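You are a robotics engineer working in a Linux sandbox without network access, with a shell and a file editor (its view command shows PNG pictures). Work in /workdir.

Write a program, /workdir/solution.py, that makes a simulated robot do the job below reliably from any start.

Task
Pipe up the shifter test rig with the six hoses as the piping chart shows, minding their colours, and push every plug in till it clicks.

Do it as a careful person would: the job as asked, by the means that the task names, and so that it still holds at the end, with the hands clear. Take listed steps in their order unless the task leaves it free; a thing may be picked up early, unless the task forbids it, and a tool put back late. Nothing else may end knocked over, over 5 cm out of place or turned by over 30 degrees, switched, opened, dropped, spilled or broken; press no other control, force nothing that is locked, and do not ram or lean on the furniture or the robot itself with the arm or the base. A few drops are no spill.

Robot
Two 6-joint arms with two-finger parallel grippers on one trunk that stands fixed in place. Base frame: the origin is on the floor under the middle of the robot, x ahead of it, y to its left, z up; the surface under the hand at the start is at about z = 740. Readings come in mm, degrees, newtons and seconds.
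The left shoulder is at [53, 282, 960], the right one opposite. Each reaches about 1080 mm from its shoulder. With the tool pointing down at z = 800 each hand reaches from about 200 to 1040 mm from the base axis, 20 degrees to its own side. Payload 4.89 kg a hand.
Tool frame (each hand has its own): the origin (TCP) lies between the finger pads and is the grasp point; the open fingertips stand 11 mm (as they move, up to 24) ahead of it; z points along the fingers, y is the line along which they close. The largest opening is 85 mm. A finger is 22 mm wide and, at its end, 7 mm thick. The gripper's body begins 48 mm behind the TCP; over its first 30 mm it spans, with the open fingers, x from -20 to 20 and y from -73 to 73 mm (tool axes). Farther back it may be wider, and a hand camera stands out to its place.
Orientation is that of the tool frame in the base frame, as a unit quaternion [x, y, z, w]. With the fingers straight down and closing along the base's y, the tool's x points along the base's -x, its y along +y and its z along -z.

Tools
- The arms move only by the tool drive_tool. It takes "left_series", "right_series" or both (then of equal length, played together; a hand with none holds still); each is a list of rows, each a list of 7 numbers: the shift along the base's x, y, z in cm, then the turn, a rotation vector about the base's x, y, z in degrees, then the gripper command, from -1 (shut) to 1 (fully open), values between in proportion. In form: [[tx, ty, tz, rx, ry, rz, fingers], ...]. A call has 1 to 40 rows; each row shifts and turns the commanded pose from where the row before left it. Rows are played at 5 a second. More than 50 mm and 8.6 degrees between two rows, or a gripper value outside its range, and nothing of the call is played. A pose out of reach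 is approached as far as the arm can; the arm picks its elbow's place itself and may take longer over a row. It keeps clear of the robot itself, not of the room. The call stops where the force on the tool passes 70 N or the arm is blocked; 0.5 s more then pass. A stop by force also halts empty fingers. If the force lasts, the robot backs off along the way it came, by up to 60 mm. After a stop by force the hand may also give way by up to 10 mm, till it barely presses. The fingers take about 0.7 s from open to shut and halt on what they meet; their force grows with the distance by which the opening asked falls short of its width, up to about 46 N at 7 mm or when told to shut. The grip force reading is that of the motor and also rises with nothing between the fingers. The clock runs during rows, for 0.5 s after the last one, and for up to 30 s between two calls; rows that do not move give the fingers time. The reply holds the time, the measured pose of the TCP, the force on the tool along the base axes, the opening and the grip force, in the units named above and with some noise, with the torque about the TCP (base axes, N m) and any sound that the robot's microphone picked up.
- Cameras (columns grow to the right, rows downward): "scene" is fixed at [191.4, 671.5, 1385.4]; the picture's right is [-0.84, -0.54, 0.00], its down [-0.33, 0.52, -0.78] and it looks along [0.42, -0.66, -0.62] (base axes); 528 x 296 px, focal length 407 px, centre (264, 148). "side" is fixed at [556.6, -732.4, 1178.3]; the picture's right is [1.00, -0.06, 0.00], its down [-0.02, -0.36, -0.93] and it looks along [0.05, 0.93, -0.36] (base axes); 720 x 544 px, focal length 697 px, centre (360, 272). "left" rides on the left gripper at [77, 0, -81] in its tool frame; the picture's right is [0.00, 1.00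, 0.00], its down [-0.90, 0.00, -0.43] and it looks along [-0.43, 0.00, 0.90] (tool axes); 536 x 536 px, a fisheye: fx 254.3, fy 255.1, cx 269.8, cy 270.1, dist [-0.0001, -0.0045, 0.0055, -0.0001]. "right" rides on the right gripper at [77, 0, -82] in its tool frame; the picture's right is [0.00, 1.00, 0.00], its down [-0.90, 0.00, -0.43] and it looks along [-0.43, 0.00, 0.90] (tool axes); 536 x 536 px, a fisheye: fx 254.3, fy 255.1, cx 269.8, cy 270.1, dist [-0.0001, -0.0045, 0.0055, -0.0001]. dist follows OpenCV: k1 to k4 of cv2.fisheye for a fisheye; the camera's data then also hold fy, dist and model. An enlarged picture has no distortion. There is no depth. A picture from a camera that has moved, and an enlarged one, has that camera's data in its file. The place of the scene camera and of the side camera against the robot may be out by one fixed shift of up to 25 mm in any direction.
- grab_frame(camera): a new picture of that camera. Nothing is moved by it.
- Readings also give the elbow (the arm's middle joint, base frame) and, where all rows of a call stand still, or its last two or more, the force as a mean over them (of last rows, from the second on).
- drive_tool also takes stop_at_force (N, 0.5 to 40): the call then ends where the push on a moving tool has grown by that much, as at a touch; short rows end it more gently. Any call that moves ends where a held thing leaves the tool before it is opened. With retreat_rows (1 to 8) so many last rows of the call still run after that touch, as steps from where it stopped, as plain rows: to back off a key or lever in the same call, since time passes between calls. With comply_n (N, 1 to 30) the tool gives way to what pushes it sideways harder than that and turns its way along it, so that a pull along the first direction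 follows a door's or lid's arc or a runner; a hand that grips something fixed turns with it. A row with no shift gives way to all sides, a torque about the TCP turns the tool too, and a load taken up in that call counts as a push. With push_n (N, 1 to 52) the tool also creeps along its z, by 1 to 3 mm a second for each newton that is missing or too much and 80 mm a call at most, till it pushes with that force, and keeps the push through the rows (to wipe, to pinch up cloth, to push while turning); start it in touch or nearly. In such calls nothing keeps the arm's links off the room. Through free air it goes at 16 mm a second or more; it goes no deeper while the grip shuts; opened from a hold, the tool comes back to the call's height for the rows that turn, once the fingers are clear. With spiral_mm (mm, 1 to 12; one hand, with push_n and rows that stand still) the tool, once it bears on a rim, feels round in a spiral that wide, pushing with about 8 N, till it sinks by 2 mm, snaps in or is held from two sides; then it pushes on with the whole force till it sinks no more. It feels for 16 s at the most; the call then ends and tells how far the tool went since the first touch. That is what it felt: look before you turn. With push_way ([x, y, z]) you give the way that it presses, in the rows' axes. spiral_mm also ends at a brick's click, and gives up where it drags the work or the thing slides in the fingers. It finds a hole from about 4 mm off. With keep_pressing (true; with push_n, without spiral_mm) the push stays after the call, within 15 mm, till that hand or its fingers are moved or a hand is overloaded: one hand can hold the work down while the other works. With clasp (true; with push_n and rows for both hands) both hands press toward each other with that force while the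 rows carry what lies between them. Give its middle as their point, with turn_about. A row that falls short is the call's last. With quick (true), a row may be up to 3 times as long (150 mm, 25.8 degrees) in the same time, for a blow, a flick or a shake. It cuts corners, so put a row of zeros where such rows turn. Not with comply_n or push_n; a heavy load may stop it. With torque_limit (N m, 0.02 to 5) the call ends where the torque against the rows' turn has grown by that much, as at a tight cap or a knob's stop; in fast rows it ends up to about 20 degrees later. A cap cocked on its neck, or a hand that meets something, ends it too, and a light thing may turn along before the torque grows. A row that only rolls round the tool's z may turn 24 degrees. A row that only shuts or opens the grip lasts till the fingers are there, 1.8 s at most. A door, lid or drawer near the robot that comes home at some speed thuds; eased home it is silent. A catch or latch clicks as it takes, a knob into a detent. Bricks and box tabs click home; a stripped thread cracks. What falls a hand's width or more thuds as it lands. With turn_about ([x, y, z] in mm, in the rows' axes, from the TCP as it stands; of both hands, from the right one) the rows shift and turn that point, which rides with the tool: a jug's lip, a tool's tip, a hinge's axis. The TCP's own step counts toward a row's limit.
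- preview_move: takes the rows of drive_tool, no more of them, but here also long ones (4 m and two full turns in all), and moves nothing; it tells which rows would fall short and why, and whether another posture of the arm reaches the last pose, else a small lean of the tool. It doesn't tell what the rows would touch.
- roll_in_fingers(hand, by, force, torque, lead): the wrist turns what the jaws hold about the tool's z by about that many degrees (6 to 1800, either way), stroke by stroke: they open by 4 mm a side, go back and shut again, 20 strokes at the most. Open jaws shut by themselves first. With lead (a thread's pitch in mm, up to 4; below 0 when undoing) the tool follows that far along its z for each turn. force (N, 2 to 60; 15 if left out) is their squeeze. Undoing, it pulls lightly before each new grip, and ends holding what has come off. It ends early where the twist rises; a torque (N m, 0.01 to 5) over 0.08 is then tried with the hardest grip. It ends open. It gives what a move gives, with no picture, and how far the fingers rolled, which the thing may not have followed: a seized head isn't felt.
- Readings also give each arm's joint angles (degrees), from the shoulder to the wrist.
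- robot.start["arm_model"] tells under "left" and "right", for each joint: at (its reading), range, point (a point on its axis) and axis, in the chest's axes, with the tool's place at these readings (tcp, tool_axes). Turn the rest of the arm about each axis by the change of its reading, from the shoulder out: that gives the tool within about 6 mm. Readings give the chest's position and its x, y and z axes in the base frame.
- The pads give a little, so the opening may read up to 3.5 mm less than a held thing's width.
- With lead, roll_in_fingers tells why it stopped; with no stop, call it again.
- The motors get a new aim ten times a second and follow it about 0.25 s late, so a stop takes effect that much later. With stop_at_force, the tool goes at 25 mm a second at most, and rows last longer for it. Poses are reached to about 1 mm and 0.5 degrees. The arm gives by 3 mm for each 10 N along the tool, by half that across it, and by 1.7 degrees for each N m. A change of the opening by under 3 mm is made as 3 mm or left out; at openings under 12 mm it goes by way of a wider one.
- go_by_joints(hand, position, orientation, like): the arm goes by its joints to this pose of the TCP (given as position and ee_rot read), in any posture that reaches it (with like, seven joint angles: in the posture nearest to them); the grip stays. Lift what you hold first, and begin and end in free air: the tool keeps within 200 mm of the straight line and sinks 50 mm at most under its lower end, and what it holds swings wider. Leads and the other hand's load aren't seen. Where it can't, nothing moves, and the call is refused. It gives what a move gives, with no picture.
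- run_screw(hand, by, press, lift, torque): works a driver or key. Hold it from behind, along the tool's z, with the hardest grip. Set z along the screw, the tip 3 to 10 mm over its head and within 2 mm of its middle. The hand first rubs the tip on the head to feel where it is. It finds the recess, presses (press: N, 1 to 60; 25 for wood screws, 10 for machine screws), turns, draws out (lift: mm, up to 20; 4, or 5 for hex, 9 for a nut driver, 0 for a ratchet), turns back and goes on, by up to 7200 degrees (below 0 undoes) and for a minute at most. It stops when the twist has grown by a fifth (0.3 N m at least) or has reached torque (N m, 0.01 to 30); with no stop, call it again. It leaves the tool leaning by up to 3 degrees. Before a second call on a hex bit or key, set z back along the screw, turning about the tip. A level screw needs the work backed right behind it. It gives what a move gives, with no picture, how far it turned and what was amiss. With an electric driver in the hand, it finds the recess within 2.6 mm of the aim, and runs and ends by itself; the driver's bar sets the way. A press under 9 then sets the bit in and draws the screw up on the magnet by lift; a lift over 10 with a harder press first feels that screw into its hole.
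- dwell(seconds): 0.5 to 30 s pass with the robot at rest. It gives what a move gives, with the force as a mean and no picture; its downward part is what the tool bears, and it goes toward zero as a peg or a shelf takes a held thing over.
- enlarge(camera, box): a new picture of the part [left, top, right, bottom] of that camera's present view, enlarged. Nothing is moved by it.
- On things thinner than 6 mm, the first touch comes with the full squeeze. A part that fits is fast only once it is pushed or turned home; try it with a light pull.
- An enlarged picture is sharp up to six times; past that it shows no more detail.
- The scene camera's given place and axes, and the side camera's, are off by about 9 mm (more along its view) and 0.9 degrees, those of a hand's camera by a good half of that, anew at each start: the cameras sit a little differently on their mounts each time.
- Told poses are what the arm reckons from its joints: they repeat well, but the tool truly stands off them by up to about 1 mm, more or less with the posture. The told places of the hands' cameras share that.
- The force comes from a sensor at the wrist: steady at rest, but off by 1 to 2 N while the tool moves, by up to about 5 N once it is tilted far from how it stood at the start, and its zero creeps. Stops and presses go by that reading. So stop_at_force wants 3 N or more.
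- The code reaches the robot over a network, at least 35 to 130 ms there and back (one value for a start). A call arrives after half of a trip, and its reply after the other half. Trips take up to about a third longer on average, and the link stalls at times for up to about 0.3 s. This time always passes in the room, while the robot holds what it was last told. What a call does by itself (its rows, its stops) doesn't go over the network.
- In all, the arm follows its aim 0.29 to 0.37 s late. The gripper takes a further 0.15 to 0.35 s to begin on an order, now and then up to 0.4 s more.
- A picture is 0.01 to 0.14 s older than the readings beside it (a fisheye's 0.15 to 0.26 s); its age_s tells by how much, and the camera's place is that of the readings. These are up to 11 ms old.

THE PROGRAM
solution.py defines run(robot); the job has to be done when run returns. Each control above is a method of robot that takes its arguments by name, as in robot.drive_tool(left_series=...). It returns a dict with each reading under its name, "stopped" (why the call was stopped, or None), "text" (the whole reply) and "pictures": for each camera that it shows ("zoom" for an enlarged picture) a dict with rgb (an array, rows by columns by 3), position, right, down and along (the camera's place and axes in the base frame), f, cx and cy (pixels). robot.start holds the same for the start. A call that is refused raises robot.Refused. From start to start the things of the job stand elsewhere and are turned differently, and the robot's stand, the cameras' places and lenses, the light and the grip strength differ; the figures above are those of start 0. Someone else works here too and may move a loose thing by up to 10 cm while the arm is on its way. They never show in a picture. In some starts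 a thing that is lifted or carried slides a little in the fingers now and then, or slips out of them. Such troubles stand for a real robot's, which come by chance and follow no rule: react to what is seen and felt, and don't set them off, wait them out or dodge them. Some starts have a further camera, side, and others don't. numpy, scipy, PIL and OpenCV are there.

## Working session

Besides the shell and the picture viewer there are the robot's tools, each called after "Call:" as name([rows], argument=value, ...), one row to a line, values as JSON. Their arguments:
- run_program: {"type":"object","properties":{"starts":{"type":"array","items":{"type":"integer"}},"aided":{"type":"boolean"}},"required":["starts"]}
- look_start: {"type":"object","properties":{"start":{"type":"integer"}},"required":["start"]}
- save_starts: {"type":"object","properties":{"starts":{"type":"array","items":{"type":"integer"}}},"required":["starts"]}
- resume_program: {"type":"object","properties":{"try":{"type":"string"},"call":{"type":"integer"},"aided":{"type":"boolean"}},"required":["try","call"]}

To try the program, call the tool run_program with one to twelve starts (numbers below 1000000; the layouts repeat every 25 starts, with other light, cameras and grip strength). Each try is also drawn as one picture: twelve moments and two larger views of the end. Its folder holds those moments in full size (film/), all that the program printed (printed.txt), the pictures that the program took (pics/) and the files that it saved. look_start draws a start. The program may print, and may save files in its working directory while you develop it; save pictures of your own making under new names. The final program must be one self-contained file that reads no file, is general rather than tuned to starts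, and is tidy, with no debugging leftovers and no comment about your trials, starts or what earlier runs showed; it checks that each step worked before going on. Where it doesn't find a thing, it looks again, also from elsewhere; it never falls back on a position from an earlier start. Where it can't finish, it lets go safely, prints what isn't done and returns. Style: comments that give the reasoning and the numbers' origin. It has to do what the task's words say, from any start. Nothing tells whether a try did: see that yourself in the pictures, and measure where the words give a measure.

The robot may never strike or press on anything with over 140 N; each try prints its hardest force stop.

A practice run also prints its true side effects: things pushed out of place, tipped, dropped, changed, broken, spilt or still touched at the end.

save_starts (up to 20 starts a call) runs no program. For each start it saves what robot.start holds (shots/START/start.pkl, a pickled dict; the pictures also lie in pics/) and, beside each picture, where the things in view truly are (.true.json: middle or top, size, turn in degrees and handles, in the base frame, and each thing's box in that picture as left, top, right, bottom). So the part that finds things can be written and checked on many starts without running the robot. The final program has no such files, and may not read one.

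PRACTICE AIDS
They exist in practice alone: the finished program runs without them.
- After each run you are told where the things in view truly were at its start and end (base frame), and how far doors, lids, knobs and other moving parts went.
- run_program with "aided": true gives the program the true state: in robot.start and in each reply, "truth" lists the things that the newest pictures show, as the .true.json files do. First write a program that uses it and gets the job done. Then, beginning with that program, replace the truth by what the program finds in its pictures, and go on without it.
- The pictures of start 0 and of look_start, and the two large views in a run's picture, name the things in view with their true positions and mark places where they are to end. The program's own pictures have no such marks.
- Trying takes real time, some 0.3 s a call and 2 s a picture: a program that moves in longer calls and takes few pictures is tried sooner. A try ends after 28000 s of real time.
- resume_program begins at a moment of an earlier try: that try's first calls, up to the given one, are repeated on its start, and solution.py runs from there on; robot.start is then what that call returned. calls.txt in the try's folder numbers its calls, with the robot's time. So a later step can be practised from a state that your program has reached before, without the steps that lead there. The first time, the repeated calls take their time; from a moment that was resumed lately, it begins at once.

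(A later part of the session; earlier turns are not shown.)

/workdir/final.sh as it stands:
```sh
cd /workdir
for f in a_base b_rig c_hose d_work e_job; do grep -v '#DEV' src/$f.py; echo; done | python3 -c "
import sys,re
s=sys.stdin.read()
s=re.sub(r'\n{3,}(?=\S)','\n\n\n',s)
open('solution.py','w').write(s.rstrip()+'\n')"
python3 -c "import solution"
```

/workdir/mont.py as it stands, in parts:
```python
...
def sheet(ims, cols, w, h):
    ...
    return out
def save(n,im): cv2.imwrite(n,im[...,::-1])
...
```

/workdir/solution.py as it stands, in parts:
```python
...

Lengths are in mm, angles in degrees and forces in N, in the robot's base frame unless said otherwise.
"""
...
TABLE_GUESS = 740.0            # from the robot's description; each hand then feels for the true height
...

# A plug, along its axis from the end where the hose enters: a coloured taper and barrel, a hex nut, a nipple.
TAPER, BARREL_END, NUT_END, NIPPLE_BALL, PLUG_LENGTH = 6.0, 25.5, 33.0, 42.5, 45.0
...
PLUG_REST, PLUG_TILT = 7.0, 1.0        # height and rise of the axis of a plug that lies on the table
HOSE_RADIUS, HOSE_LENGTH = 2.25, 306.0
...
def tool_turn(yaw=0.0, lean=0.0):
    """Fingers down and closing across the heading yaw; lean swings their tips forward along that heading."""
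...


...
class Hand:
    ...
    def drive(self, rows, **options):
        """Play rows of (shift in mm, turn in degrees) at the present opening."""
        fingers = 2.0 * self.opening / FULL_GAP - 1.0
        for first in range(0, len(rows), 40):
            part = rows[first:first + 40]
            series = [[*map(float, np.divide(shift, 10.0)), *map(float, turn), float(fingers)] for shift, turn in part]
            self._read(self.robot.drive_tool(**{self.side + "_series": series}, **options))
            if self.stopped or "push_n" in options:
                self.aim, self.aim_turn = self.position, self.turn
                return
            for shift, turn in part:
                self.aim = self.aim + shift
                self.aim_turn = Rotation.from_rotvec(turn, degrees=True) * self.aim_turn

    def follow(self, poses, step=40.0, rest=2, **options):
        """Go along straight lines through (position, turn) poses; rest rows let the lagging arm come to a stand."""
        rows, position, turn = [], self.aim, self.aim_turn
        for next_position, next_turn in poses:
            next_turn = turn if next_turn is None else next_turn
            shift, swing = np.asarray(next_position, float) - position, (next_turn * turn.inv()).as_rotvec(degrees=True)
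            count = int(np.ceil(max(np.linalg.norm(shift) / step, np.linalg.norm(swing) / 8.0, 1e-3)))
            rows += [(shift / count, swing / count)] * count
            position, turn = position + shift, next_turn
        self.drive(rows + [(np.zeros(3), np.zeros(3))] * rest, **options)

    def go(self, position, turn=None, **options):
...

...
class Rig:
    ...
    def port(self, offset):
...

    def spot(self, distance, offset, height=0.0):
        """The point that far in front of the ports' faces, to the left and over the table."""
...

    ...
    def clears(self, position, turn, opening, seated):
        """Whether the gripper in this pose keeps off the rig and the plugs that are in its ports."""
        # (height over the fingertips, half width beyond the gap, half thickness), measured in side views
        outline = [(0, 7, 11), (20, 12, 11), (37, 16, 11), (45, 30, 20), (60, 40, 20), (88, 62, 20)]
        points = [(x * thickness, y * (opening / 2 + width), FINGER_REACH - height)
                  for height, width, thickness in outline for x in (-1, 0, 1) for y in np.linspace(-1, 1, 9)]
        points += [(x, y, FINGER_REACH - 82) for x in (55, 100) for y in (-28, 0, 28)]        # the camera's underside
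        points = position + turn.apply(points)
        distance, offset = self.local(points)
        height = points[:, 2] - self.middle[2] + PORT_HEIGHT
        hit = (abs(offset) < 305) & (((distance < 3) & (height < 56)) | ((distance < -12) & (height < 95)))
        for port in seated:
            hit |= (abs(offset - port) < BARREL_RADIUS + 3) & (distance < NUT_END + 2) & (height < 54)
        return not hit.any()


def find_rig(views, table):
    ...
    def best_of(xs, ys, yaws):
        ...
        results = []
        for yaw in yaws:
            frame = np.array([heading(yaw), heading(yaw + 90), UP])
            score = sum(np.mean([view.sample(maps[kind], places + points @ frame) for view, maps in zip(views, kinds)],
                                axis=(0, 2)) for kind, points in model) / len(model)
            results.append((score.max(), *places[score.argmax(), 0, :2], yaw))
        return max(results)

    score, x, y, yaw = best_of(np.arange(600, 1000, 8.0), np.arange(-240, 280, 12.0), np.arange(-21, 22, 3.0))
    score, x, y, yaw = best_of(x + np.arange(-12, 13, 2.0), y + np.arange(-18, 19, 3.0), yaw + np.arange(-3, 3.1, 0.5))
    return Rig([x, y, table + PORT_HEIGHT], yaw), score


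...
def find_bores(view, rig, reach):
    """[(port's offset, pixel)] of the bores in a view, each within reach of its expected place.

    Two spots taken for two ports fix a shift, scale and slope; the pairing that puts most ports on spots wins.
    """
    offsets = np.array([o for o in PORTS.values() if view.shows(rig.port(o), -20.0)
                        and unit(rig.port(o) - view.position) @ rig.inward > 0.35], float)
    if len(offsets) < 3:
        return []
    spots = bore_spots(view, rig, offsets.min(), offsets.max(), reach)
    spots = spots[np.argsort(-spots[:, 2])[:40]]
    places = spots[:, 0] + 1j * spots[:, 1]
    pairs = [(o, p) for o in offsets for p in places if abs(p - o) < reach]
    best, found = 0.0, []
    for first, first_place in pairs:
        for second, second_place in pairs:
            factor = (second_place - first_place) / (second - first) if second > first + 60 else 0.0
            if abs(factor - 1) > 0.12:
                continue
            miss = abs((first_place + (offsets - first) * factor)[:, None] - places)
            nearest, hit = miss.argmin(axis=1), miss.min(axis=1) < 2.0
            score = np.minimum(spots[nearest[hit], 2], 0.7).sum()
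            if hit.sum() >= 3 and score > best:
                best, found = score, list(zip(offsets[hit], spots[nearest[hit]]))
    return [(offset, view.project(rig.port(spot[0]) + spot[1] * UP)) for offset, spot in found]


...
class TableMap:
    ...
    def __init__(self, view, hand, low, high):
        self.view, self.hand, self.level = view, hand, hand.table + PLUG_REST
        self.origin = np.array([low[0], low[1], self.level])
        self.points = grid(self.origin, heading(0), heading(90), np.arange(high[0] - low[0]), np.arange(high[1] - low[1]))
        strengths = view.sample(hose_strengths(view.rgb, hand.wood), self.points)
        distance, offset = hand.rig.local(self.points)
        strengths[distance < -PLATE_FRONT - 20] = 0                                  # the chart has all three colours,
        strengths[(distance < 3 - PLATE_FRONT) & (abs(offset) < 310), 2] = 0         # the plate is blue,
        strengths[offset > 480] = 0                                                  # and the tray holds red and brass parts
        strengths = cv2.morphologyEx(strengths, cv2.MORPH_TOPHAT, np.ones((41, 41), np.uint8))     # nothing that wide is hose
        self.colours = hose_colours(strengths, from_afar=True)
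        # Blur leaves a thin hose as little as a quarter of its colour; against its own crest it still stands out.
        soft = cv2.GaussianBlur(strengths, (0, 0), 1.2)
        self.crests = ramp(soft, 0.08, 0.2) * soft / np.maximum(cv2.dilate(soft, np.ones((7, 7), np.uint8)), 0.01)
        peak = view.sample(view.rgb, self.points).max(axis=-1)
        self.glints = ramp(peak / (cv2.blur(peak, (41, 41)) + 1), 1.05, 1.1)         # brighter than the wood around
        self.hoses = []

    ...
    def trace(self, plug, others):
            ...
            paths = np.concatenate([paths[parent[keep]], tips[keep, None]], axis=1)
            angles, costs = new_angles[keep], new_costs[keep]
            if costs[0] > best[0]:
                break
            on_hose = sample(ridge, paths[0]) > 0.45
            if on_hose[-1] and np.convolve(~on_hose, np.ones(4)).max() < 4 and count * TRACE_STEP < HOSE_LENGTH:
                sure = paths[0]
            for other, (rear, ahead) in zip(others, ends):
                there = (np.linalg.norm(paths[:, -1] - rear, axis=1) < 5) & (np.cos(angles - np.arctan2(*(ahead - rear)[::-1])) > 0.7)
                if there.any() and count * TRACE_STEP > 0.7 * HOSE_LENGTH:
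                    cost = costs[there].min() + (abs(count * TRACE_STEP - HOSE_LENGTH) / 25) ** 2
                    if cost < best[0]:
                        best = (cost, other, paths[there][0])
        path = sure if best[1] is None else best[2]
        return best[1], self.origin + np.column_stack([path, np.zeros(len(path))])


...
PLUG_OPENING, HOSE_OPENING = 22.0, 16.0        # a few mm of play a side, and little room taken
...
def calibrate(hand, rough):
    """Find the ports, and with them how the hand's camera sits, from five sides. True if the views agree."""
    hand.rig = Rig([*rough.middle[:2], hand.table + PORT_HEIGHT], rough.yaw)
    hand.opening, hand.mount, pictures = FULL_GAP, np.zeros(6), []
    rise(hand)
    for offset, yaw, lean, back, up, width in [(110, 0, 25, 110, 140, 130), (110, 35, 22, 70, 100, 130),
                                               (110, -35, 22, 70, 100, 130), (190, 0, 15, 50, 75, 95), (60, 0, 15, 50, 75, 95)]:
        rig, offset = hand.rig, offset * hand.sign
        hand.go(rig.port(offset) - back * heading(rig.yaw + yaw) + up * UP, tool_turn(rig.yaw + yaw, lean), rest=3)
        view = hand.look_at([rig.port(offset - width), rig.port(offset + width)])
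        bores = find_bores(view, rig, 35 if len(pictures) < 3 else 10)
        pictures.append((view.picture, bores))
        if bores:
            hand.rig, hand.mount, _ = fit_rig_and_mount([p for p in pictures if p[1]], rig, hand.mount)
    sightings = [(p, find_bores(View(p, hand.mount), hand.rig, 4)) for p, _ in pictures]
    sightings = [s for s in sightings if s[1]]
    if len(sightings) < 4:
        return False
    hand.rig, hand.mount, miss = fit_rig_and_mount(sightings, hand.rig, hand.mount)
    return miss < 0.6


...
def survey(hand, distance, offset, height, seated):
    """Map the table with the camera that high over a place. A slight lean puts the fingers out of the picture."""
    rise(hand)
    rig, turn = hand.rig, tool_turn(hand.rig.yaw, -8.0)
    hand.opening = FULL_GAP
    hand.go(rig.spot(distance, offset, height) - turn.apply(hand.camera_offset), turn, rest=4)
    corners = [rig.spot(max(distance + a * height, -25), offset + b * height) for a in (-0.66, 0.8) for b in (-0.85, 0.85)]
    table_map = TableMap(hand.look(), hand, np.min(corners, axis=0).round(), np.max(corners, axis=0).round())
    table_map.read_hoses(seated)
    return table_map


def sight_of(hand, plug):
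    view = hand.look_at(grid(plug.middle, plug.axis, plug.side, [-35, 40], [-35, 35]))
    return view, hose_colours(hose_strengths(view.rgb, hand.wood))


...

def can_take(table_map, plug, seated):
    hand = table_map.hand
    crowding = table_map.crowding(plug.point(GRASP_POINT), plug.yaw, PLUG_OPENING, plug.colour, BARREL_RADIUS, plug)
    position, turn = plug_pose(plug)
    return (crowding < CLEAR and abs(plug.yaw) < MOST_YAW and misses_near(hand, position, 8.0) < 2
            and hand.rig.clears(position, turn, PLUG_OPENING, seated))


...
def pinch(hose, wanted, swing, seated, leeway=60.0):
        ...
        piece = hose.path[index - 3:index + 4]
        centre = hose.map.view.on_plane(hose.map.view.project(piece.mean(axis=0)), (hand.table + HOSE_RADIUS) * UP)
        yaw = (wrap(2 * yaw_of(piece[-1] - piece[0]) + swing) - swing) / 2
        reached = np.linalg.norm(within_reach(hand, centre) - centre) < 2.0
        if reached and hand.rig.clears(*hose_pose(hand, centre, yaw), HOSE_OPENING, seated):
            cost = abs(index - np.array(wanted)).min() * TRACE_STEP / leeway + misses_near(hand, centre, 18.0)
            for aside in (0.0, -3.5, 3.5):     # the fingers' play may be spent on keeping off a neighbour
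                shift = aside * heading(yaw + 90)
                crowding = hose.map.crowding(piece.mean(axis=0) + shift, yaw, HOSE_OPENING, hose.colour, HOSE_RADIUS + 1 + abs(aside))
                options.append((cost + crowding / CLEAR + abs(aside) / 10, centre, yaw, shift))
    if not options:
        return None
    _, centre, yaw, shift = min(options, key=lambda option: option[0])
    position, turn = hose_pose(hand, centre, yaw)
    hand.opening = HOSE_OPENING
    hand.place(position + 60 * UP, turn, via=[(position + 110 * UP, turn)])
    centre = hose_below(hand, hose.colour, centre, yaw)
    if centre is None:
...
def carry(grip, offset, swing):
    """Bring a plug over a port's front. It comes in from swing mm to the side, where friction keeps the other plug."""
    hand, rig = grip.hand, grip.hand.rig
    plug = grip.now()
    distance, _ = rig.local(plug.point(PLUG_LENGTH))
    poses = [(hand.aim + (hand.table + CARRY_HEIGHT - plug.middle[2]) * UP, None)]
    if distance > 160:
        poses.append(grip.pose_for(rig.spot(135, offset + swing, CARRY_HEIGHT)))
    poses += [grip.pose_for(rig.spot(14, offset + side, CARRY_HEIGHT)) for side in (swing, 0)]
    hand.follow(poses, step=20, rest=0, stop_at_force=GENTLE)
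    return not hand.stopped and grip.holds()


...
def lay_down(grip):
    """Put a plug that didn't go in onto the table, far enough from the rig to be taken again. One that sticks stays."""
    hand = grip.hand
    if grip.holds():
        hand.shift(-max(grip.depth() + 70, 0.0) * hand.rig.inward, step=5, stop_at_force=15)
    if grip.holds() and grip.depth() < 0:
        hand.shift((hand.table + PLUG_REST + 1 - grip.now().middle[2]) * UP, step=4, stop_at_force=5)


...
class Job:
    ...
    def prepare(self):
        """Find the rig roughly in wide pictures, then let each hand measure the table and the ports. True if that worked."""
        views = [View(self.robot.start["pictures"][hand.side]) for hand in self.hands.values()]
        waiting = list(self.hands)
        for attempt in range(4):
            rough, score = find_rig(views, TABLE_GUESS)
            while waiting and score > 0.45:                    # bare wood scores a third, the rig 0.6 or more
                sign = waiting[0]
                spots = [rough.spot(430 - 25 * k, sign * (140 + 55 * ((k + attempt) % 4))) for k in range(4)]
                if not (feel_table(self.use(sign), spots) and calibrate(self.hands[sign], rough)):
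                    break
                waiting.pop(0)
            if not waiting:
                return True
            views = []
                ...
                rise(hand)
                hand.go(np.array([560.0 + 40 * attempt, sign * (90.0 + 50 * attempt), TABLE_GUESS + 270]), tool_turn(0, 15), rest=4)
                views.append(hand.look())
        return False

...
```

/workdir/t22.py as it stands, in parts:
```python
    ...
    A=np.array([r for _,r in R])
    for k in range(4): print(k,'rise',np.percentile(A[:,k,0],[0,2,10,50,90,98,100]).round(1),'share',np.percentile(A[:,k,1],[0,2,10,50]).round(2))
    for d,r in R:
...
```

```bash
cd /workdir; cp solution.py v/before_comments.py; python3 - <<'P'
def sub(f,a,b,n=1):
    f='src/'+f+'.py'; s=open(f).read(); assert s.count(a)==n,(a,s.count(a)); open(f,'w').write(s.replace(a,b))
sub('a_base','''Lengths are in mm, angles''','''Each hand feels for the table and measures the ports with its own camera. The loose hoses are then laid side by side,
away from the ports, and connected one plug at a time: look, grasp, feel into the bore, push until it clicks, and
look at the seat. At the end all twelve ports are looked at again.

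Lengths are in mm, angles''')
sub('a_base','''# A plug, along its axis from the end where the hose enters: a coloured taper and barrel, a hex nut, a nipple.''',
 '''# A plug, measured likewise, from the end where the hose enters: a coloured taper and barrel, a hex nut, a nipple.''')
sub('a_base','''        """Play rows of (shift in mm, turn in degrees) at the present opening."""''',
 '''        """Play rows of (shift in mm, turn in degrees) at the present opening, in calls of the 40 rows allowed."""''')
sub('a_base','''        """Go along straight lines through (position, turn) poses; rest rows let the lagging arm come to a stand."""''',
 '''        """Go along straight lines through (position, turn) poses; rest rows let the lagging arm come to a stand.

        A row stays under the limits of 50 mm and 8.6 degrees.
        """''')
sub('a_base','''            if self.stopped or "push_n" in options:''','''            if self.stopped:''')
sub('b_rig','''        hit = (abs(offset) < 305)''','''        # With a few mm to spare: the rig is 600 mm long, its ports and their plugs reach 52 mm up and its blocks 90 mm.
        hit = (abs(offset) < 305)''')
sub('b_rig','''    score, x, y, yaw = best_of(np.arange(600''','''    # First coarsely over the table ahead, as far as the arms could serve both ends of the rig, then finely.
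    score, x, y, yaw = best_of(np.arange(600''')
sub('b_rig','''    Two spots taken for two ports fix a shift, scale and slope; the pairing that puts most ports on spots wins.
''','''    Two spots taken for two ports fix a shift, scale and slope; the pairing that puts most ports on spots wins.
    Ports seen from more than 70 degrees off their axis show too little of the bore.
''')
sub('c_hose','''                there = (np.linalg.norm(paths[:, -1] - rear, axis=1) < 5) & (np.cos(angles - np.arctan2(*(ahead - rear)[::-1])) > 0.7)
''','''                in_line = np.cos(angles - np.arctan2(*(ahead - rear)[::-1])) > 0.7
                there = (np.linalg.norm(paths[:, -1] - rear, axis=1) < 5) & in_line
''')
sub('d_work','''                crowding = hose.map.crowding(piece.mean(axis=0) + shift, yaw, HOSE_OPENING, hose.colour, HOSE_RADIUS + 1 + abs(aside))
''','''                radius = HOSE_RADIUS + 1 + abs(aside)
                crowding = hose.map.crowding(piece.mean(axis=0) + shift, yaw, HOSE_OPENING, hose.colour, radius)
''')
sub('e_job','''                hand.go(np.array([560.0 + 40 * attempt, sign * (90.0 + 50 * attempt), TABLE_GUESS + 270]), tool_turn(0, 15), rest=4)
''','''                lookout = np.array([560.0 + 40 * attempt, sign * (90.0 + 50 * attempt), TABLE_GUESS + 270])
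                hand.go(lookout, tool_turn(0, 15), rest=4)
''')
sub('d_work','''    for offset, yaw, lean, back, up, width in''','''    # Three wide views from different headings tell the camera's shift from its turn; two close ones add precision.
    for offset, yaw, lean, back, up, width in''')
sub('d_work','''    corners = [rig.spot(max(''','''    # The map covers what lies within about 40 degrees of straight down; farther out the fisheye is too coarse.
    corners = [rig.spot(max(''')
sub('d_work','''    """Bring a plug over a port's front. It comes in from swing mm to the side, where friction keeps the other plug."""''',
 '''    """Bring a plug over a port's front, 14 mm short of it. True if nothing caught and it is still held.

    It comes in from swing mm to the side, where friction then keeps the hose's other plug, clear of the ports.
    """''')
sub('d_work','''    """Put a plug that didn't go in onto the table, far enough from the rig to be taken again. One that sticks stays."""''',
 '''    """Put a plug that didn't go in onto the table, far enough from the rig to be taken again.

    One that withstands a light pull is left in its port.
    """''')
sub('d_work','''def can_take(table_map, plug, seated):
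''','''def can_take(table_map, plug, seated):
    """Whether the fingers have room at a plug, the wrist can turn to it, and it hasn't been missed there twice."""
''')
sub('d_work','''def sight_of(hand, plug):
''','''def sight_of(hand, plug):
    """An enlarged view of a plug and its surroundings, with the hose colours in it."""
''')
P
sh final.sh; diff <(python3 -c "import ast;print(ast.unparse(ast.parse(open('v/before_comments.py').read())))") <(python3 -c "import ast;print(ast.unparse(ast.parse(open('solution.py').read())))") | cut -c1-170; grep -n "push_n" solution.py; sed -n 1,45p solution.py; tail -25 solution.py
```

```text
2a3,6
> Each hand feels for the table and measures the ports with its own camera. The loose hoses are then laid side by side,
> away from the ports, and connected one plug at a time: look, grasp, feel into the bore, push until it clicks, and
> look at the seat. At the end all twelve ports are looked at again.
> 
168c172
<         """Play rows of (shift in mm, turn in degrees) at the present opening."""
---
>         """Play rows of (shift in mm, turn in degrees) at the present opening, in calls of the 40 rows allowed."""
174c178
<             if self.stopped or 'push_n' in options:
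---
>             if self.stopped:
182c186,189
<         """Go along straight lines through (position, turn) poses; rest rows let the lagging arm come to a stand."""
---
>         """Go along straight lines through (position, turn) poses; rest rows let the lagging arm come to a stand.
> 
>         A row stays under the limits of 50 mm and 8.6 degrees.
>         """
321a329
>     Ports seen from more than 70 degrees off their axis show too little of the bore.
650c658,659
<                 there = (np.linalg.norm(paths[:, -1] - rear, axis=1) < 5) & (np.cos(angles - np.arctan2(*(ahead - rear)[::-1])) > 0.7)
---
>                 in_line = np.cos(angles - np.arctan2(*(ahead - rear)[::-1])) > 0.7
>                 there = (np.linalg.norm(paths[:, -1] - rear, axis=1) < 5) & in_line
723a733
>     """An enlarged view of a plug and its surroundings, with the hose colours in it."""
774a785
>     """Whether the fingers have room at a plug, the wrist can turn to it, and it hasn't been missed there twice."""
807c818,819
<                 crowding = hose.map.crowding(piece.mean(axis=0) + shift, yaw, HOSE_OPENING, hose.colour, HOSE_RADIUS + 1 + abs(aside))
---
>                 radius = HOSE_RADIUS + 1 + abs(aside)
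>                 crowding = hose.map.crowding(piece.mean(axis=0) + shift, yaw, HOSE_OPENING, hose.colour, radius)
894c906,909
<     """Bring a plug over a port's front. It comes in from swing mm to the side, where friction keeps the other plug."""
---
>     """Bring a plug over a port's front, 14 mm short of it. True if nothing caught and it is still held.
> 
>     It comes in from swing mm to the side, where friction then keeps the hose's other plug, clear of the ports.
>     """
934c949,952
<     """Put a plug that didn't go in onto the table, far enough from the rig to be taken again. One that sticks stays."""
---
>     """Put a plug that didn't go in onto the table, far enough from the rig to be taken again.
> 
>     One that withstands a light pull is left in its port.
>     """
1012c1030,1031
<                 hand.go(np.array([560.0 + 40 * attempt, sign * (90.0 + 50 * attempt), TABLE_GUESS + 270]), tool_turn(0, 15), rest=4)
---
>                 lookout = np.array([560.0 + 40 * attempt, sign * (90.0 + 50 * attempt), TABLE_GUESS + 270])
>                 hand.go(lookout, tool_turn(0, 15), rest=4)
"""Pipe up the shifter test rig: six hoses, twelve push-in plugs.

Each hand feels for the table and measures the ports with its own camera. The loose hoses are then laid side by side,
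away from the ports, and connected one plug at a time: look, grasp, feel into the bore, push until it clicks, and
look at the seat. At the end all twelve ports are looked at again.

Lengths are in mm, angles in degrees and forces in N, in the robot's base frame unless said otherwise.
"""
import cv2
import numpy as np
from scipy import ndimage
from scipy.optimize import least_squares
from scipy.spatial.transform import Rotation

UP = np.array([0.0, 0.0, 1.0])
TABLE_GUESS = 740.0            # from the robot's description; each hand then feels for the true height
WOOD_BRIGHTNESS = 200.0        # of 255: a well exposed table, which the thresholds for dark pixels refer to

# The rig, measured in enlarged pictures. A port is named by its offset from the rig's middle (to the left is +).
PORTS = {"gate cylinder IN": 256, "gate cylinder OUT": 196, "gate valve A": 146, "gate valve P": 106,
         "gate valve B": 66, "air block X": 21, "air block Y": -21, "gear valve A": -66, "gear valve P": -106,
         "gear valve B": -146, "gear cylinder OUT": -196, "gear cylinder IN": -256}
# The piping chart as (colour, inner port, outer port). Working outward leaves each hose free table to lie on.
CHART = [("blue", "air block X", "gate valve P"), ("yellow", "gate valve B", "gate cylinder IN"),
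         ("red", "gate valve A", "gate cylinder OUT"), ("blue", "air block Y", "gear valve P"),
         ("red", "gear valve A", "gear cylinder OUT"), ("yellow", "gear valve B", "gear cylinder IN")]
PORT_HEIGHT = 44.0             # of the bores' axes over the table
BORE_RADIUS = 3.5
PLATE_FRONT = 11.0             # the base plate begins this far behind the ports' faces

# A plug, measured likewise, from the end where the hose enters: a coloured taper and barrel, a hex nut, a nipple.
TAPER, BARREL_END, NUT_END, NIPPLE_BALL, PLUG_LENGTH = 6.0, 25.5, 33.0, 42.5, 45.0
REAR_RADIUS, BARREL_RADIUS = 3.8, 7.25
SEAT_DEPTH = PLUG_LENGTH - NUT_END     # the whole nipple goes into the port
PLUG_REST, PLUG_TILT = 7.0, 1.0        # height and rise of the axis of a plug that lies on the table
HOSE_RADIUS, HOSE_LENGTH = 2.25, 306.0

# The gripper, from the robot's description.
PAD_WIDTH, FINGER_THICKNESS, FINGER_REACH, FULL_GAP = 22.0, 7.0, 24.0, 85.0
TOOL_DOWN = Rotation.from_matrix([[-1, 0, 0], [0, 1, 0], [0, 0, -1]])


def unit(v):
    return v / np.linalg.norm(v, axis=-1, keepdims=True)

            for port in sorted(colours):       # later work may have tugged at a plug
                self.check(colours[port], port)
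            if len(self.home) == len(PORTS):
                return

    def leave(self):
        """Open the fingers where they are and take both hands clear."""
        for hand in self.hands.values():
            if hand.opening < HOSE_OPENING:
                hand.set_opening(PLUG_OPENING)
            self.park(hand)


def run(robot):
    job = Job(robot)
    try:
        if job.prepare():
            job.pipe_up()
        else:
            print("The rig's ports were not found.")
    except robot.Refused as refusal:
        print("Stopped, since the robot refused a call:", refusal)
    job.leave()
    missing = [name for name, port in PORTS.items() if port not in job.home]
    print("Not done: no plug is home in " + ", ".join(missing) + "." if missing else "All twelve plugs are home.")
```

Call:
run_program(starts=[300,301,302,303,304,305,306,307,308,309,310,311])

```text
start 300: the program ran to its end; ended at 999 s after 481 calls; force stops 0; side effects: none; picture: runs/034_start300/film.png
truly, at the start (base frame, mm): blue hose middle [599.0, 148.0, 743.0]; blue hose plug middle [699.0, 136.0, 747.0], turned -112.0 degrees; blue hose plug middle [680.0, 88.0, 747.0], turned -112.0 degrees; blue hose middle [491.0, -109.0, 743.0]; blue hose plug middle [587.0, -80.0, 747.0], turned -88.0 degrees; blue hose plug middle [589.0, -131.0, 747.0], turned -88.0 degrees; red hose middle [512.0, 240.0, 743.0]; red hose plug middle [611.0, 261.0, 747.0], turned -93.0 degrees; red hose plug middle [608.0, 209.0, 747.0], turned -93.0 degrees; red hose middle [626.0, -25.0, 743.0]; red hose plug middle [709.0, 31.0, 747.0], turned -71.0 degrees; red hose plug middle [726.0, -18.0, 747.0], turned -71.0 degrees; yellow hose middle [589.0, 390.0, 743.0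]; yellow hose plug middle [687.0, 365.0, 747.0], turned -119.0 degrees; yellow hose plug middle [661.0, 320.0, 747.0], turned -119.0 degrees; yellow hose middle [603.0, -200.0, 743.0]
truly, at the end (base frame, mm): blue hose middle [631.0, 111.0, 767.0]; blue hose plug middle [725.0, 153.0, 785.0], turned -90.0 degrees; blue hose plug middle [725.0, 68.0, 785.0], turned -90.0 degrees; blue hose middle [631.0, -13.0, 767.0]; blue hose plug middle [725.0, 26.0, 785.0], turned -90.0 degrees; blue hose plug middle [725.0, -59.0, 785.0], turned -90.0 degrees; red hose middle [629.0, 216.0, 771.0]; red hose plug middle [725.0, 243.0, 785.0], turned -89.0 degrees; red hose plug middle [725.0, 193.0, 785.0], turned -90.0 degrees; red hose middle [633.0, -83.0, 770.0]; red hose plug middle [725.0, -19.0, 785.0], turned -89.0 degrees; red hose plug middle [725.0, -149.0, 785.0], turned -91.0 degrees; yellow hose middle [641.0, 206.0, 771.0]; yellow hose plug middle [725.0, 303.0, 785.0], turned -90.0 degrees; yellow hose plug middle [725.0, 113.0, 785.0], turned -91.0 degrees; yellow hose middle [632.0, -152.0, 770.0]
All twelve plugs are home.

start 301: the program ran to its end; ended at 1006 s after 473 calls; force stops 0; side effects: none; picture: runs/034_start301/film.png
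truly, at the start (base frame, mm): blue hose middle [596.0, 138.0, 743.0]; blue hose plug middle [696.0, 132.0, 747.0], turned -109.0 degrees; blue hose plug middle [680.0, 82.0, 747.0], turned -109.0 degrees; blue hose middle [614.0, -118.0, 743.0]; blue hose plug middle [709.0, -84.0, 747.0], turned -85.0 degrees; blue hose plug middle [713.0, -136.0, 747.0], turned -85.0 degrees; red hose middle [636.0, 241.0, 743.0]; red hose plug middle [736.0, 255.0, 747.0], turned -97.0 degrees; red hose plug middle [730.0, 204.0, 747.0], turned -97.0 degrees; red hose middle [631.0, 24.0, 743.0]; red hose plug middle [731.0, 38.0, 747.0], turned -97.0 degrees; red hose plug middle [725.0, -14.0, 747.0], turned -97.0 degrees; yellow hose middle [674.0, 387.0, 743.0]; yellow hose plug middle [775.0, 383.0, 747.0], turned -107.0 degrees; yellow hose plug middle [760.0, 333.0, 747.0], turned -107.0 degrees; yellow hose middle [650.0, -243.0, 743.0]
truly, at the end (base frame, mm): blue hose middle [681.0, 112.0, 768.0]; blue hose plug middle [775.0, 153.0, 785.0], turned -90.0 degrees; blue hose plug middle [775.0, 68.0, 785.0], turned -90.0 degrees; blue hose middle [681.0, -14.0, 766.0]; blue hose plug middle [775.0, 26.0, 785.0], turned -90.0 degrees; blue hose plug middle [775.0, -59.0, 785.0], turned -90.0 degrees; red hose middle [679.0, 218.0, 772.0]; red hose plug middle [775.0, 243.0, 785.0], turned -90.0 degrees; red hose plug middle [775.0, 193.0, 785.0], turned -90.0 degrees; red hose middle [683.0, -84.0, 770.0]; red hose plug middle [775.0, -19.0, 785.0], turned -89.0 degrees; red hose plug middle [775.0, -149.0, 785.0], turned -90.0 degrees; yellow hose middle [691.0, 206.0, 772.0]; yellow hose plug middle [775.0, 303.0, 785.0], turned -90.0 degrees; yellow hose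 plug middle [775.0, 113.0, 785.0], turned -91.0 degrees; yellow hose middle [681.0, -152.0, 771.0]
All twelve plugs are home.

start 302: the simulator could not run this start; take another

start 303: the simulator could not run this start; take another

start 304: the simulator could not run this start; take another

start 305: the program ran to its end; ended at 1231 s after 557 calls; force stops 0; side effects: none; picture: runs/034_start305/film.png
truly, at the start (base frame, mm): blue hose middle [679.0, -32.0, 743.0]; blue hose plug middle [748.0, 42.0, 747.0], turned -58.0 degrees; blue hose plug middle [775.0, -3.0, 747.0], turned -58.0 degrees; blue hose middle [698.0, -244.0, 743.0]; blue hose plug middle [778.0, -182.0, 747.0], turned -67.0 degrees; blue hose plug middle [798.0, -230.0, 747.0], turned -67.0 degrees; red hose middle [715.0, 176.0, 743.0]; red hose plug middle [815.0, 158.0, 747.0], turned -115.0 degrees; red hose plug middle [792.0, 111.0, 747.0], turned -115.0 degrees; red hose middle [633.0, -82.0, 745.0]; red hose plug middle [709.0, -10.0, 748.0], turned -62.0 degrees; red hose plug middle [738.0, -87.0, 747.0], turned -78.0 degrees; yellow hose middle [542.0, 167.0, 743.0]; yellow hose plug middle [636.0, 203.0, 748.0], turned -84.0 degrees; yellow hose plug middle [641.0, 151.0, 747.0], turned -84.0 degrees; yellow hose middle [723.0, -327.0, 743.0]
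truly, at the end (base frame, mm): blue hose middle [731.0, 11.0, 767.0]; blue hose plug middle [825.0, 53.0, 785.0], turned -90.0 degrees; blue hose plug middle [825.0, -32.0, 785.0], turned -90.0 degrees; blue hose middle [731.0, -116.0, 766.0]; blue hose plug middle [825.0, -74.0, 785.0], turned -90.0 degrees; blue hose plug middle [825.0, -159.0, 785.0], turned -90.0 degrees; red hose middle [729.0, 119.0, 772.0]; red hose plug middle [825.0, 143.0, 785.0], turned -90.0 degrees; red hose plug middle [825.0, 93.0, 785.0], turned -90.0 degrees; red hose middle [735.0, -188.0, 769.0]; red hose plug middle [825.0, -119.0, 785.0], turned -89.0 degrees; red hose plug middle [825.0, -249.0, 785.0], turned -90.0 degrees; yellow hose middle [741.0, 106.0, 771.0]; yellow hose plug middle [825.0, 203.0, 785.0], turned -89.0 degrees; yellow hose plug middle [825.0, 13.0, 785.0], turned -91.0 degrees; yellow hose middle [731.0, -252.0, 772.0]
All twelve plugs are home.

start 306: the program ran to its end; ended at 1028 s after 475 calls; force stops 0; side effects: none; picture: runs/034_start306/film.png
truly, at the start (base frame, mm): blue hose middle [608.0, 93.0, 743.0]; blue hose plug middle [711.0, 77.0, 747.0], turned -125.0 degrees; blue hose plug middle [681.0, 35.0, 747.0], turned -125.0 degrees; blue hose middle [508.0, -117.0, 743.0]; blue hose plug middle [609.0, -116.0, 747.0], turned -104.0 degrees; blue hose plug middle [597.0, -166.0, 747.0], turned -104.0 degrees; red hose middle [546.0, 159.0, 743.0]; red hose plug middle [645.0, 175.0, 747.0], turned -96.0 degrees; red hose plug middle [640.0, 123.0, 747.0], turned -96.0 degrees; red hose middle [608.0, -59.0, 743.0]; red hose plug middle [707.0, -42.0, 747.0], turned -96.0 degrees; red hose plug middle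 [702.0, -94.0, 747.0], turned -96.0 degrees; yellow hose middle [621.0, 366.0, 743.0]; yellow hose plug middle [718.0, 340.0, 747.0], turned -120.0 degrees; yellow hose plug middle [692.0, 295.0, 747.0], turned -120.0 degrees; yellow hose middle [526.0, -270.0, 743.0]
truly, at the end (base frame, mm): blue hose middle [633.0, 46.0, 768.0]; blue hose plug middle [725.0, 103.0, 785.0], turned -90.0 degrees; blue hose plug middle [725.0, 18.0, 785.0], turned -90.0 degrees; blue hose middle [632.0, -65.0, 765.0]; blue hose plug middle [725.0, -24.0, 785.0], turned -90.0 degrees; blue hose plug middle [725.0, -109.0, 785.0], turned -90.0 degrees; red hose middle [629.0, 165.0, 772.0]; red hose plug middle [725.0, 193.0, 785.0], turned -90.0 degrees; red hose plug middle [725.0, 143.0, 785.0], turned -90.0 degrees; red hose middle [633.0, -134.0, 769.0]; red hose plug middle [725.0, -69.0, 785.0], turned -90.0 degrees; red hose plug middle [725.0, -199.0, 785.0], turned -90.0 degrees; yellow hose middle [641.0, 156.0, 772.0]; yellow hose plug middle [725.0, 253.0, 785.0], turned -90.0 degrees; yellow hose plug middle [725.0, 63.0, 785.0], turned -91.0 degrees; yellow hose middle [632.0, -202.0, 770.0]
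All twelve plugs are home.

start 307: the simulator could not run this start; take another

start 308: the program ran to its end; ended at 1123 s after 499 calls; force stops 0; side effects: none; picture: runs/034_start308/film.png
truly, at the start (base frame, mm): blue hose middle [550.0, 101.0, 743.0]; blue hose plug middle [644.0, 65.0, 747.0], turned -126.0 degrees; blue hose plug middle [614.0, 23.0, 747.0], turned -126.0 degrees; blue hose middle [621.0, -158.0, 743.0]; blue hose plug middle [717.0, -129.0, 747.0], turned -89.0 degrees; blue hose plug middle [718.0, -181.0, 747.0], turned -89.0 degrees; red hose middle [616.0, 99.0, 751.0]; red hose plug middle [677.0, 178.0, 747.0], turned -53.0 degrees; red hose plug middle [708.0, 136.0, 747.0], turned -53.0 degrees; red hose middle [514.0, -9.0, 743.0]; red hose plug middle [612.0, -33.0, 747.0], turned -119.0 degrees; red hose plug middle [586.0, -79.0, 747.0], turned -119.0 degrees; yellow hose middle [616.0, 245.0, 743.0]; yellow hose plug middle [705.0, 292.0, 747.0], turned -77.0 degrees; yellow hose plug middle [717.0, 241.0, 747.0], turned -77.0 degrees; yellow hose middle [565.0, -290.0, 743.0]
truly, at the end (base frame, mm): blue hose middle [631.0, 63.0, 768.0]; blue hose plug middle [725.0, 103.0, 785.0], turned -90.0 degrees; blue hose plug middle [725.0, 18.0, 785.0], turned -90.0 degrees; blue hose middle [632.0, -65.0, 764.0]; blue hose plug middle [725.0, -24.0, 785.0], turned -90.0 degrees; blue hose plug middle [725.0, -109.0, 785.0], turned -90.0 degrees; red hose middle [630.0, 165.0, 777.0]; red hose plug middle [725.0, 193.0, 785.0], turned -91.0 degrees; red hose plug middle [725.0, 143.0, 785.0], turned -90.0 degrees; red hose middle [633.0, -135.0, 768.0]; red hose plug middle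 [725.0, -69.0, 785.0], turned -89.0 degrees; red hose plug middle [725.0, -199.0, 785.0], turned -90.0 degrees; yellow hose middle [641.0, 156.0, 772.0]; yellow hose plug middle [725.0, 253.0, 785.0], turned -90.0 degrees; yellow hose plug middle [725.0, 63.0, 785.0], turned -91.0 degrees; yellow hose middle [632.0, -201.0, 769.0]
All twelve plugs are home.

start 309: the program ran to its end; ended at 1110 s after 484 calls; force stops 0; side effects: none; picture: runs/034_start309/film.png
truly, at the start (base frame, mm): blue hose middle [627.0, 38.0, 743.0]; blue hose plug middle [716.0, 86.0, 747.0], turned -76.0 degrees; blue hose plug middle [727.0, 35.0, 747.0], turned -76.0 degrees; blue hose middle [521.0, -81.0, 743.0]; blue hose plug middle [621.0, -65.0, 747.0], turned -96.0 degrees; blue hose plug middle [616.0, -116.0, 747.0], turned -96.0 degrees; red hose middle [621.0, 270.0, 743.0]; red hose plug middle [720.0, 251.0, 747.0], turned -116.0 degrees; red hose plug middle [698.0, 204.0, 747.0], turned -116.0 degrees; red hose middle [609.0, -37.0, 747.0]; red hose plug middle [710.0, -44.0, 747.0], turned -114.0 degrees; red hose plug middle [689.0, -91.0, 747.0], turned -114.0 degrees; yellow hose middle [495.0, 282.0, 744.0]; yellow hose plug middle [596.0, 283.0, 748.0], turned -104.0 degrees; yellow hose plug middle [583.0, 233.0, 747.0], turned -104.0 degrees; yellow hose middle [524.0, -341.0, 743.0]
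truly, at the end (base frame, mm): blue hose middle [631.0, 62.0, 767.0]; blue hose plug middle [725.0, 103.0, 785.0], turned -90.0 degrees; blue hose plug middle [725.0, 18.0, 785.0], turned -90.0 degrees; blue hose middle [631.0, -63.0, 768.0]; blue hose plug middle [725.0, -24.0, 785.0], turned -90.0 degrees; blue hose plug middle [725.0, -109.0, 785.0], turned -89.0 degrees; red hose middle [630.0, 161.0, 771.0]; red hose plug middle [725.0, 193.0, 785.0], turned -91.0 degrees; red hose plug middle [725.0, 143.0, 785.0], turned -90.0 degrees; red hose middle [634.0, -138.0, 769.0]; red hose plug middle [725.0, -69.0, 785.0], turned -89.0 degrees; red hose plug middle [725.0, -199.0, 785.0], turned -90.0 degrees; yellow hose middle [641.0, 156.0, 771.0]; yellow hose plug middle [725.0, 253.0, 785.0], turned -90.0 degrees; yellow hose plug middle [725.0, 63.0, 785.0], turned -91.0 degrees; yellow hose middle [632.0, -203.0, 770.0]
All twelve plugs are home.

start 310: the program ran to its end; ended at 1049 s after 493 calls; force stops 0; side effects: none; picture: runs/034_start310/film.png
truly, at the start (base frame, mm): blue hose middle [518.0, 59.0, 743.0]; blue hose plug middle [618.0, 66.0, 747.0], turned -101.0 degrees; blue hose plug middle [609.0, 15.0, 747.0], turned -101.0 degrees; blue hose middle [534.0, -87.0, 745.0]; blue hose plug middle [630.0, -61.0, 748.0], turned -90.0 degrees; blue hose plug middle [633.0, -112.0, 747.0], turned -90.0 degrees; red hose middle [618.0, 103.0, 749.0]; red hose plug middle [692.0, 168.0, 748.0], turned -62.0 degrees; red hose plug middle [717.0, 122.0, 747.0], turned -62.0 degrees; red hose middle [612.0, -62.0, 743.0]; red hose plug middle [705.0, -23.0, 747.0], turned -82.0 degrees; red hose plug middle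 [713.0, -74.0, 747.0], turned -82.0 degrees; yellow hose middle [565.0, 211.0, 743.0]; yellow hose plug middle [642.0, 276.0, 747.0], turned -65.0 degrees; yellow hose plug middle [664.0, 229.0, 747.0], turned -65.0 degrees; yellow hose middle [454.0, -199.0, 743.0]
truly, at the end (base frame, mm): blue hose middle [631.0, 61.0, 768.0]; blue hose plug middle [725.0, 103.0, 785.0], turned -90.0 degrees; blue hose plug middle [725.0, 18.0, 785.0], turned -90.0 degrees; blue hose middle [631.0, -65.0, 767.0]; blue hose plug middle [725.0, -24.0, 785.0], turned -90.0 degrees; blue hose plug middle [725.0, -109.0, 785.0], turned -90.0 degrees; red hose middle [629.0, 168.0, 780.0]; red hose plug middle [725.0, 193.0, 785.0], turned -90.0 degrees; red hose plug middle [725.0, 143.0, 785.0], turned -90.0 degrees; red hose middle [633.0, -135.0, 769.0]; red hose plug middle [725.0, -69.0, 785.0], turned -89.0 degrees; red hose plug middle [725.0, -199.0, 785.0], turned -90.0 degrees; yellow hose middle [640.0, 157.0, 774.0]; yellow hose plug middle [725.0, 253.0, 785.0], turned -90.0 degrees; yellow hose plug middle [725.0, 63.0, 785.0], turned -91.0 degrees; yellow hose middle [632.0, -201.0, 770.0]
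All twelve plugs are home.

start 311: the simulator could not run this start; take another
```

```bash
cd /workdir; ls -d runs/034*; for d in runs/034_start30[2347] runs/034_start311; do echo "== $d"; ls $d 2>/dev/null | head; tail -2 $d/calls.txt 2>/dev/null; done; md5sum solution.py runs/034*/solution.py; ls runs/034_start300/pics | tail -15; ls runs/034_start300/pics | wc -l; ls runs/034_start300/film; df -h /workdir | tail -1; free -g
```

```text
runs/034_start300
runs/034_start301
runs/034_start302
runs/034_start303
runs/034_start304
runs/034_start305
runs/034_start306
runs/034_start307
runs/034_start308
runs/034_start309
runs/034_start310
runs/034_start311
== runs/034_start302
pics
printed.txt
solution.py
== runs/034_start303
pics
printed.txt
solution.py
== runs/034_start304
pics
printed.txt
solution.py
== runs/034_start307
pics
printed.txt
solution.py
== runs/034_start311
pics
printed.txt
solution.py
48f327f2bb49642d2729062f7b023ec4  solution.py
48f327f2bb49642d2729062f7b023ec4  runs/034_start300/solution.py
48f327f2bb49642d2729062f7b023ec4  runs/034_start301/solution.py
48f327f2bb49642d2729062f7b023ec4  runs/034_start302/solution.py
48f327f2bb49642d2729062f7b023ec4  runs/034_start303/solution.py
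48f327f2bb49642d2729062f7b023ec4  runs/034_start304/solution.py
48f327f2bb49642d2729062f7b023ec4  runs/034_start305/solution.py
48f327f2bb49642d2729062f7b023ec4  runs/034_start306/solution.py
48f327f2bb49642d2729062f7b023ec4  runs/034_start307/solution.py
48f327f2bb49642d2729062f7b023ec4  runs/034_start308/solution.py
48f327f2bb49642d2729062f7b023ec4  runs/034_start309/solution.py
48f327f2bb49642d2729062f7b023ec4  runs/034_start310/solution.py
48f327f2bb49642d2729062f7b023ec4  runs/034_start311/solution.py
515_zoom.png
517_zoom.json
517_zoom.png
520_zoom.json
520_zoom.png
522_zoom.json
522_zoom.png
524_zoom.json
524_zoom.png
526_zoom.json
526_zoom.png
528_zoom.json
528_zoom.png
530_zoom.json
530_zoom.png
218
00_0s.png
01_36s.png
02_60s.png
03_104s.png
04_151s.png
05_199s.png
06_298s.png
07_388s.png
08_572s.png
09_798s.png
10_898s.png
11_999s.png
/dev/vda        252G  6.8G   75G   9% /
               total        used        free      shared  buff/cache   available
Mem:               3           0           3           0           0           3
Swap:              0           0           0
```

```bash
cd /workdir; for d in runs/034_start30[2347] runs/034_start311; do echo "== $d: $(ls $d/pics | wc -l) files, last $(ls $d/pics | tail -1); first $(stat -c %y $d/solution.py | cut -c12-19) last $(stat -c %y $d/pics/$(ls -t $d/pics | head -1) | cut -c12-19); printed: $(cat $d/printed.txt | tail -5)"; done; for d in runs/034_start30[015689] runs/034_start310; do echo "$d $(ls $d/pics | wc -l) $(stat -c %y $d/solution.py | cut -c12-19) $(stat -c %y $d/pics/$(ls -tr $d/pics | head -1) | cut -c12-19) $(stat -c %y $d/film.png | cut -c12-19)"; done; nproc; dmesg 2>/dev/null | tail -8
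```

```text
== runs/034_start302: 92 files, last 221_zoom.png; first 14:49:39 last 00:00:00; printed: 
== runs/034_start303: 100 files, last 245_zoom.png; first 14:49:00 last 00:00:00; printed: 
== runs/034_start304: 102 files, last 243_zoom.png; first 14:49:00 last 00:00:00; printed: 
== runs/034_start307: 80 files, last 190_zoom.png; first 14:49:38 last 00:00:00; printed: 
== runs/034_start311: 94 files, last 226_zoom.png; first 14:49:35 last 00:00:00; printed: 
runs/034_start300 218 14:49:39 00:00:00 00:00:00
runs/034_start301 216 14:49:23 00:00:00 00:00:00
runs/034_start305 248 14:49:00 00:00:00 00:00:00
runs/034_start306 218 14:49:17 00:00:00 00:00:00
runs/034_start308 222 14:49:00 00:00:00 00:00:00
runs/034_start309 218 14:49:22 00:00:00 00:00:00
runs/034_start310 224 14:49:22 00:00:00 00:00:00
2
```

```bash
cd /workdir; cat > t31.py <<'P'
from mont import *
import glob,os
ims=[]
for s in (302,303,304,307,311):
    F=sorted(glob.glob(f'runs/034_start{s}/pics/*.png'))
    wide=[f for f in F if 'zoom' not in f][-2:]
    for f in wide+F[-2:]: ims.append((f'{s} {os.path.basename(f)[:-4]}',cv2.imread(f)[...,::-1]))
save('v/a.png',sheet(ims,8,230,230))
P
python3 t31.py
```

```text
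(no output)
```

View /workdir/v/a.png

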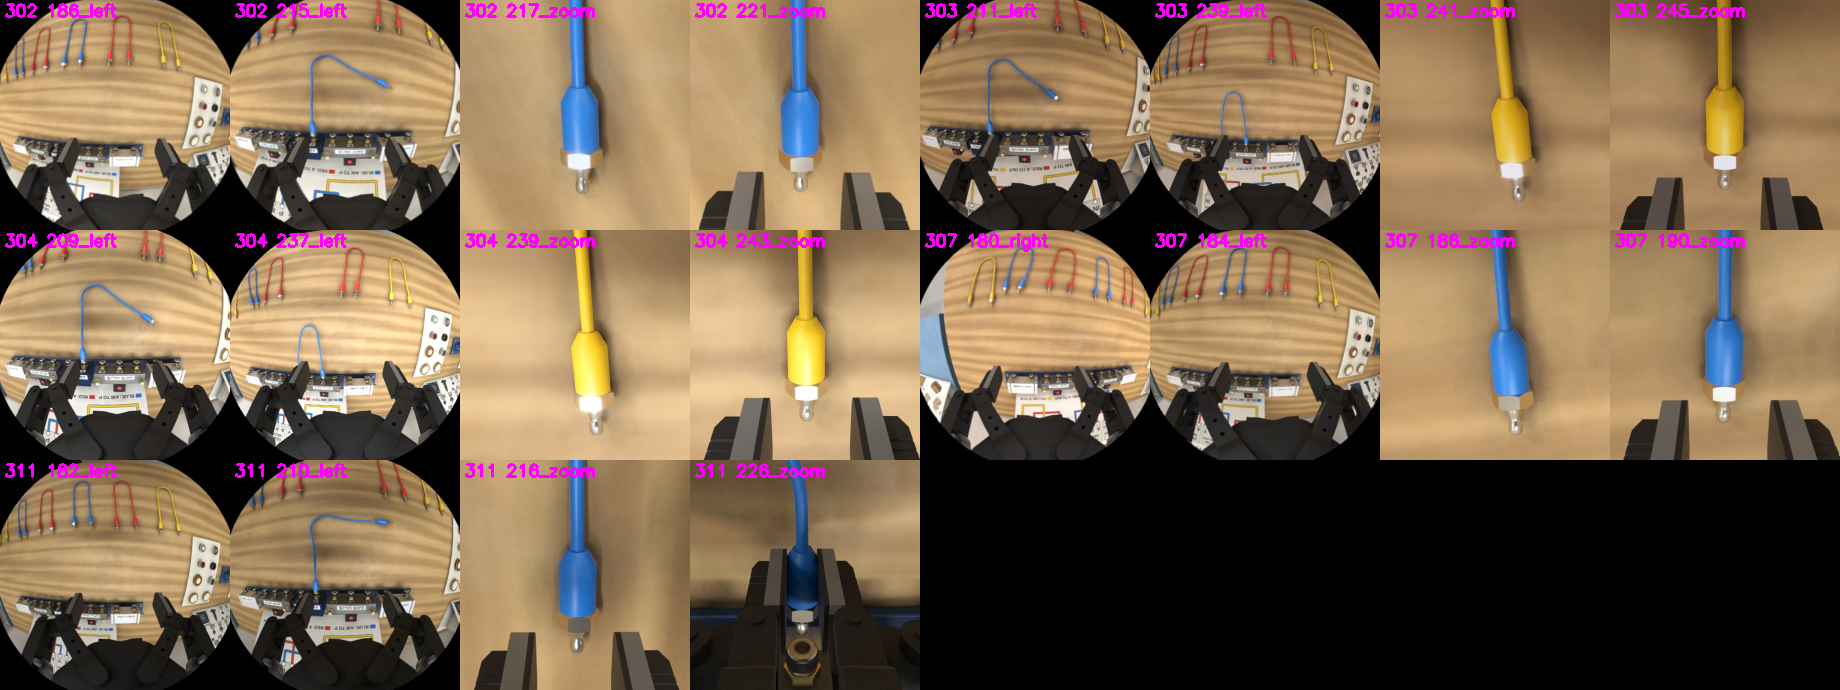

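```bash
cd /workdir; sed -i 's/for k in range(4):/for k in range(45):/; s/; rss(.map %d.%len(m.hoses))/; (k%5==4) and rss("map %d"%k)/' t32.py; python3 t32.py | tail -9
```

```text
map 4        now 201 MB, peak 226 MB
map 9        now 261 MB, peak 285 MB
map 14       now 359 MB, peak 383 MB
map 19       now 456 MB, peak 480 MB
map 24       now 554 MB, peak 578 MB
map 29       now 651 MB, peak 675 MB
map 34       now 690 MB, peak 714 MB
map 39       now 690 MB, peak 714 MB
map 44       now 690 MB, peak 714 MB
```

```bash
cd /workdir; python3 - <<'P'
def sub(f,a,b,n=1):
    f='src/'+f+'.py'; s=open(f).read(); assert s.count(a)==n,(a,s.count(a)); open(f,'w').write(s.replace(a,b))
sub('a_base','"""\nimport cv2\n','"""\nimport gc\n\nimport cv2\n')
sub('c_hose','''        self.view, self.hand, self.level = view, hand, hand.table + PLUG_REST
''','''        gc.collect()           # a map takes 20 MB, and old ones linger since they and their hoses refer to each other
        self.view, self.hand, self.level = view, hand, hand.table + PLUG_REST
''')
P
sh final.sh; diff solution.py runs/034_start300/solution.py; python3 t32.py | tail -9
cat > ends.py <<'P'
# the program's last look at each of the twelve ports, right to left, one row a try
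from mont import *
import glob,os,json
ims=[]
for run in sorted(glob.glob('runs/'+sys.argv[1]+'*')):
    if not os.path.exists(run+'/film.png'): continue
    F=sorted(glob.glob(run+'/pics/*zoom.png'),key=lambda f:int(os.path.basename(f).split('_')[0]))[-12:]
    for k,f in enumerate(F):
        im=cv2.imread(f)[...,::-1]; h,w=im.shape[:2]
        ims.append((run.split('start')[1] if k==0 else '',im[int(.12*h):int(.95*h),int(.17*w):int(.83*w)]))
save('v/a.png',sheet(ims,12,128,160))
P
python3 ends.py 034_
```

```text
9,10d8
< import gc
< 
616d613
<         gc.collect()           # a map takes 20 MB, and old ones linger since they and their hoses refer to each other
map 4        now 170 MB, peak 193 MB
map 9        now 170 MB, peak 193 MB
map 14       now 170 MB, peak 193 MB
map 19       now 162 MB, peak 193 MB
map 24       now 167 MB, peak 193 MB
map 29       now 164 MB, peak 193 MB
map 34       now 165 MB, peak 193 MB
map 39       now 169 MB, peak 193 MB
map 44       now 168 MB, peak 193 MB
```

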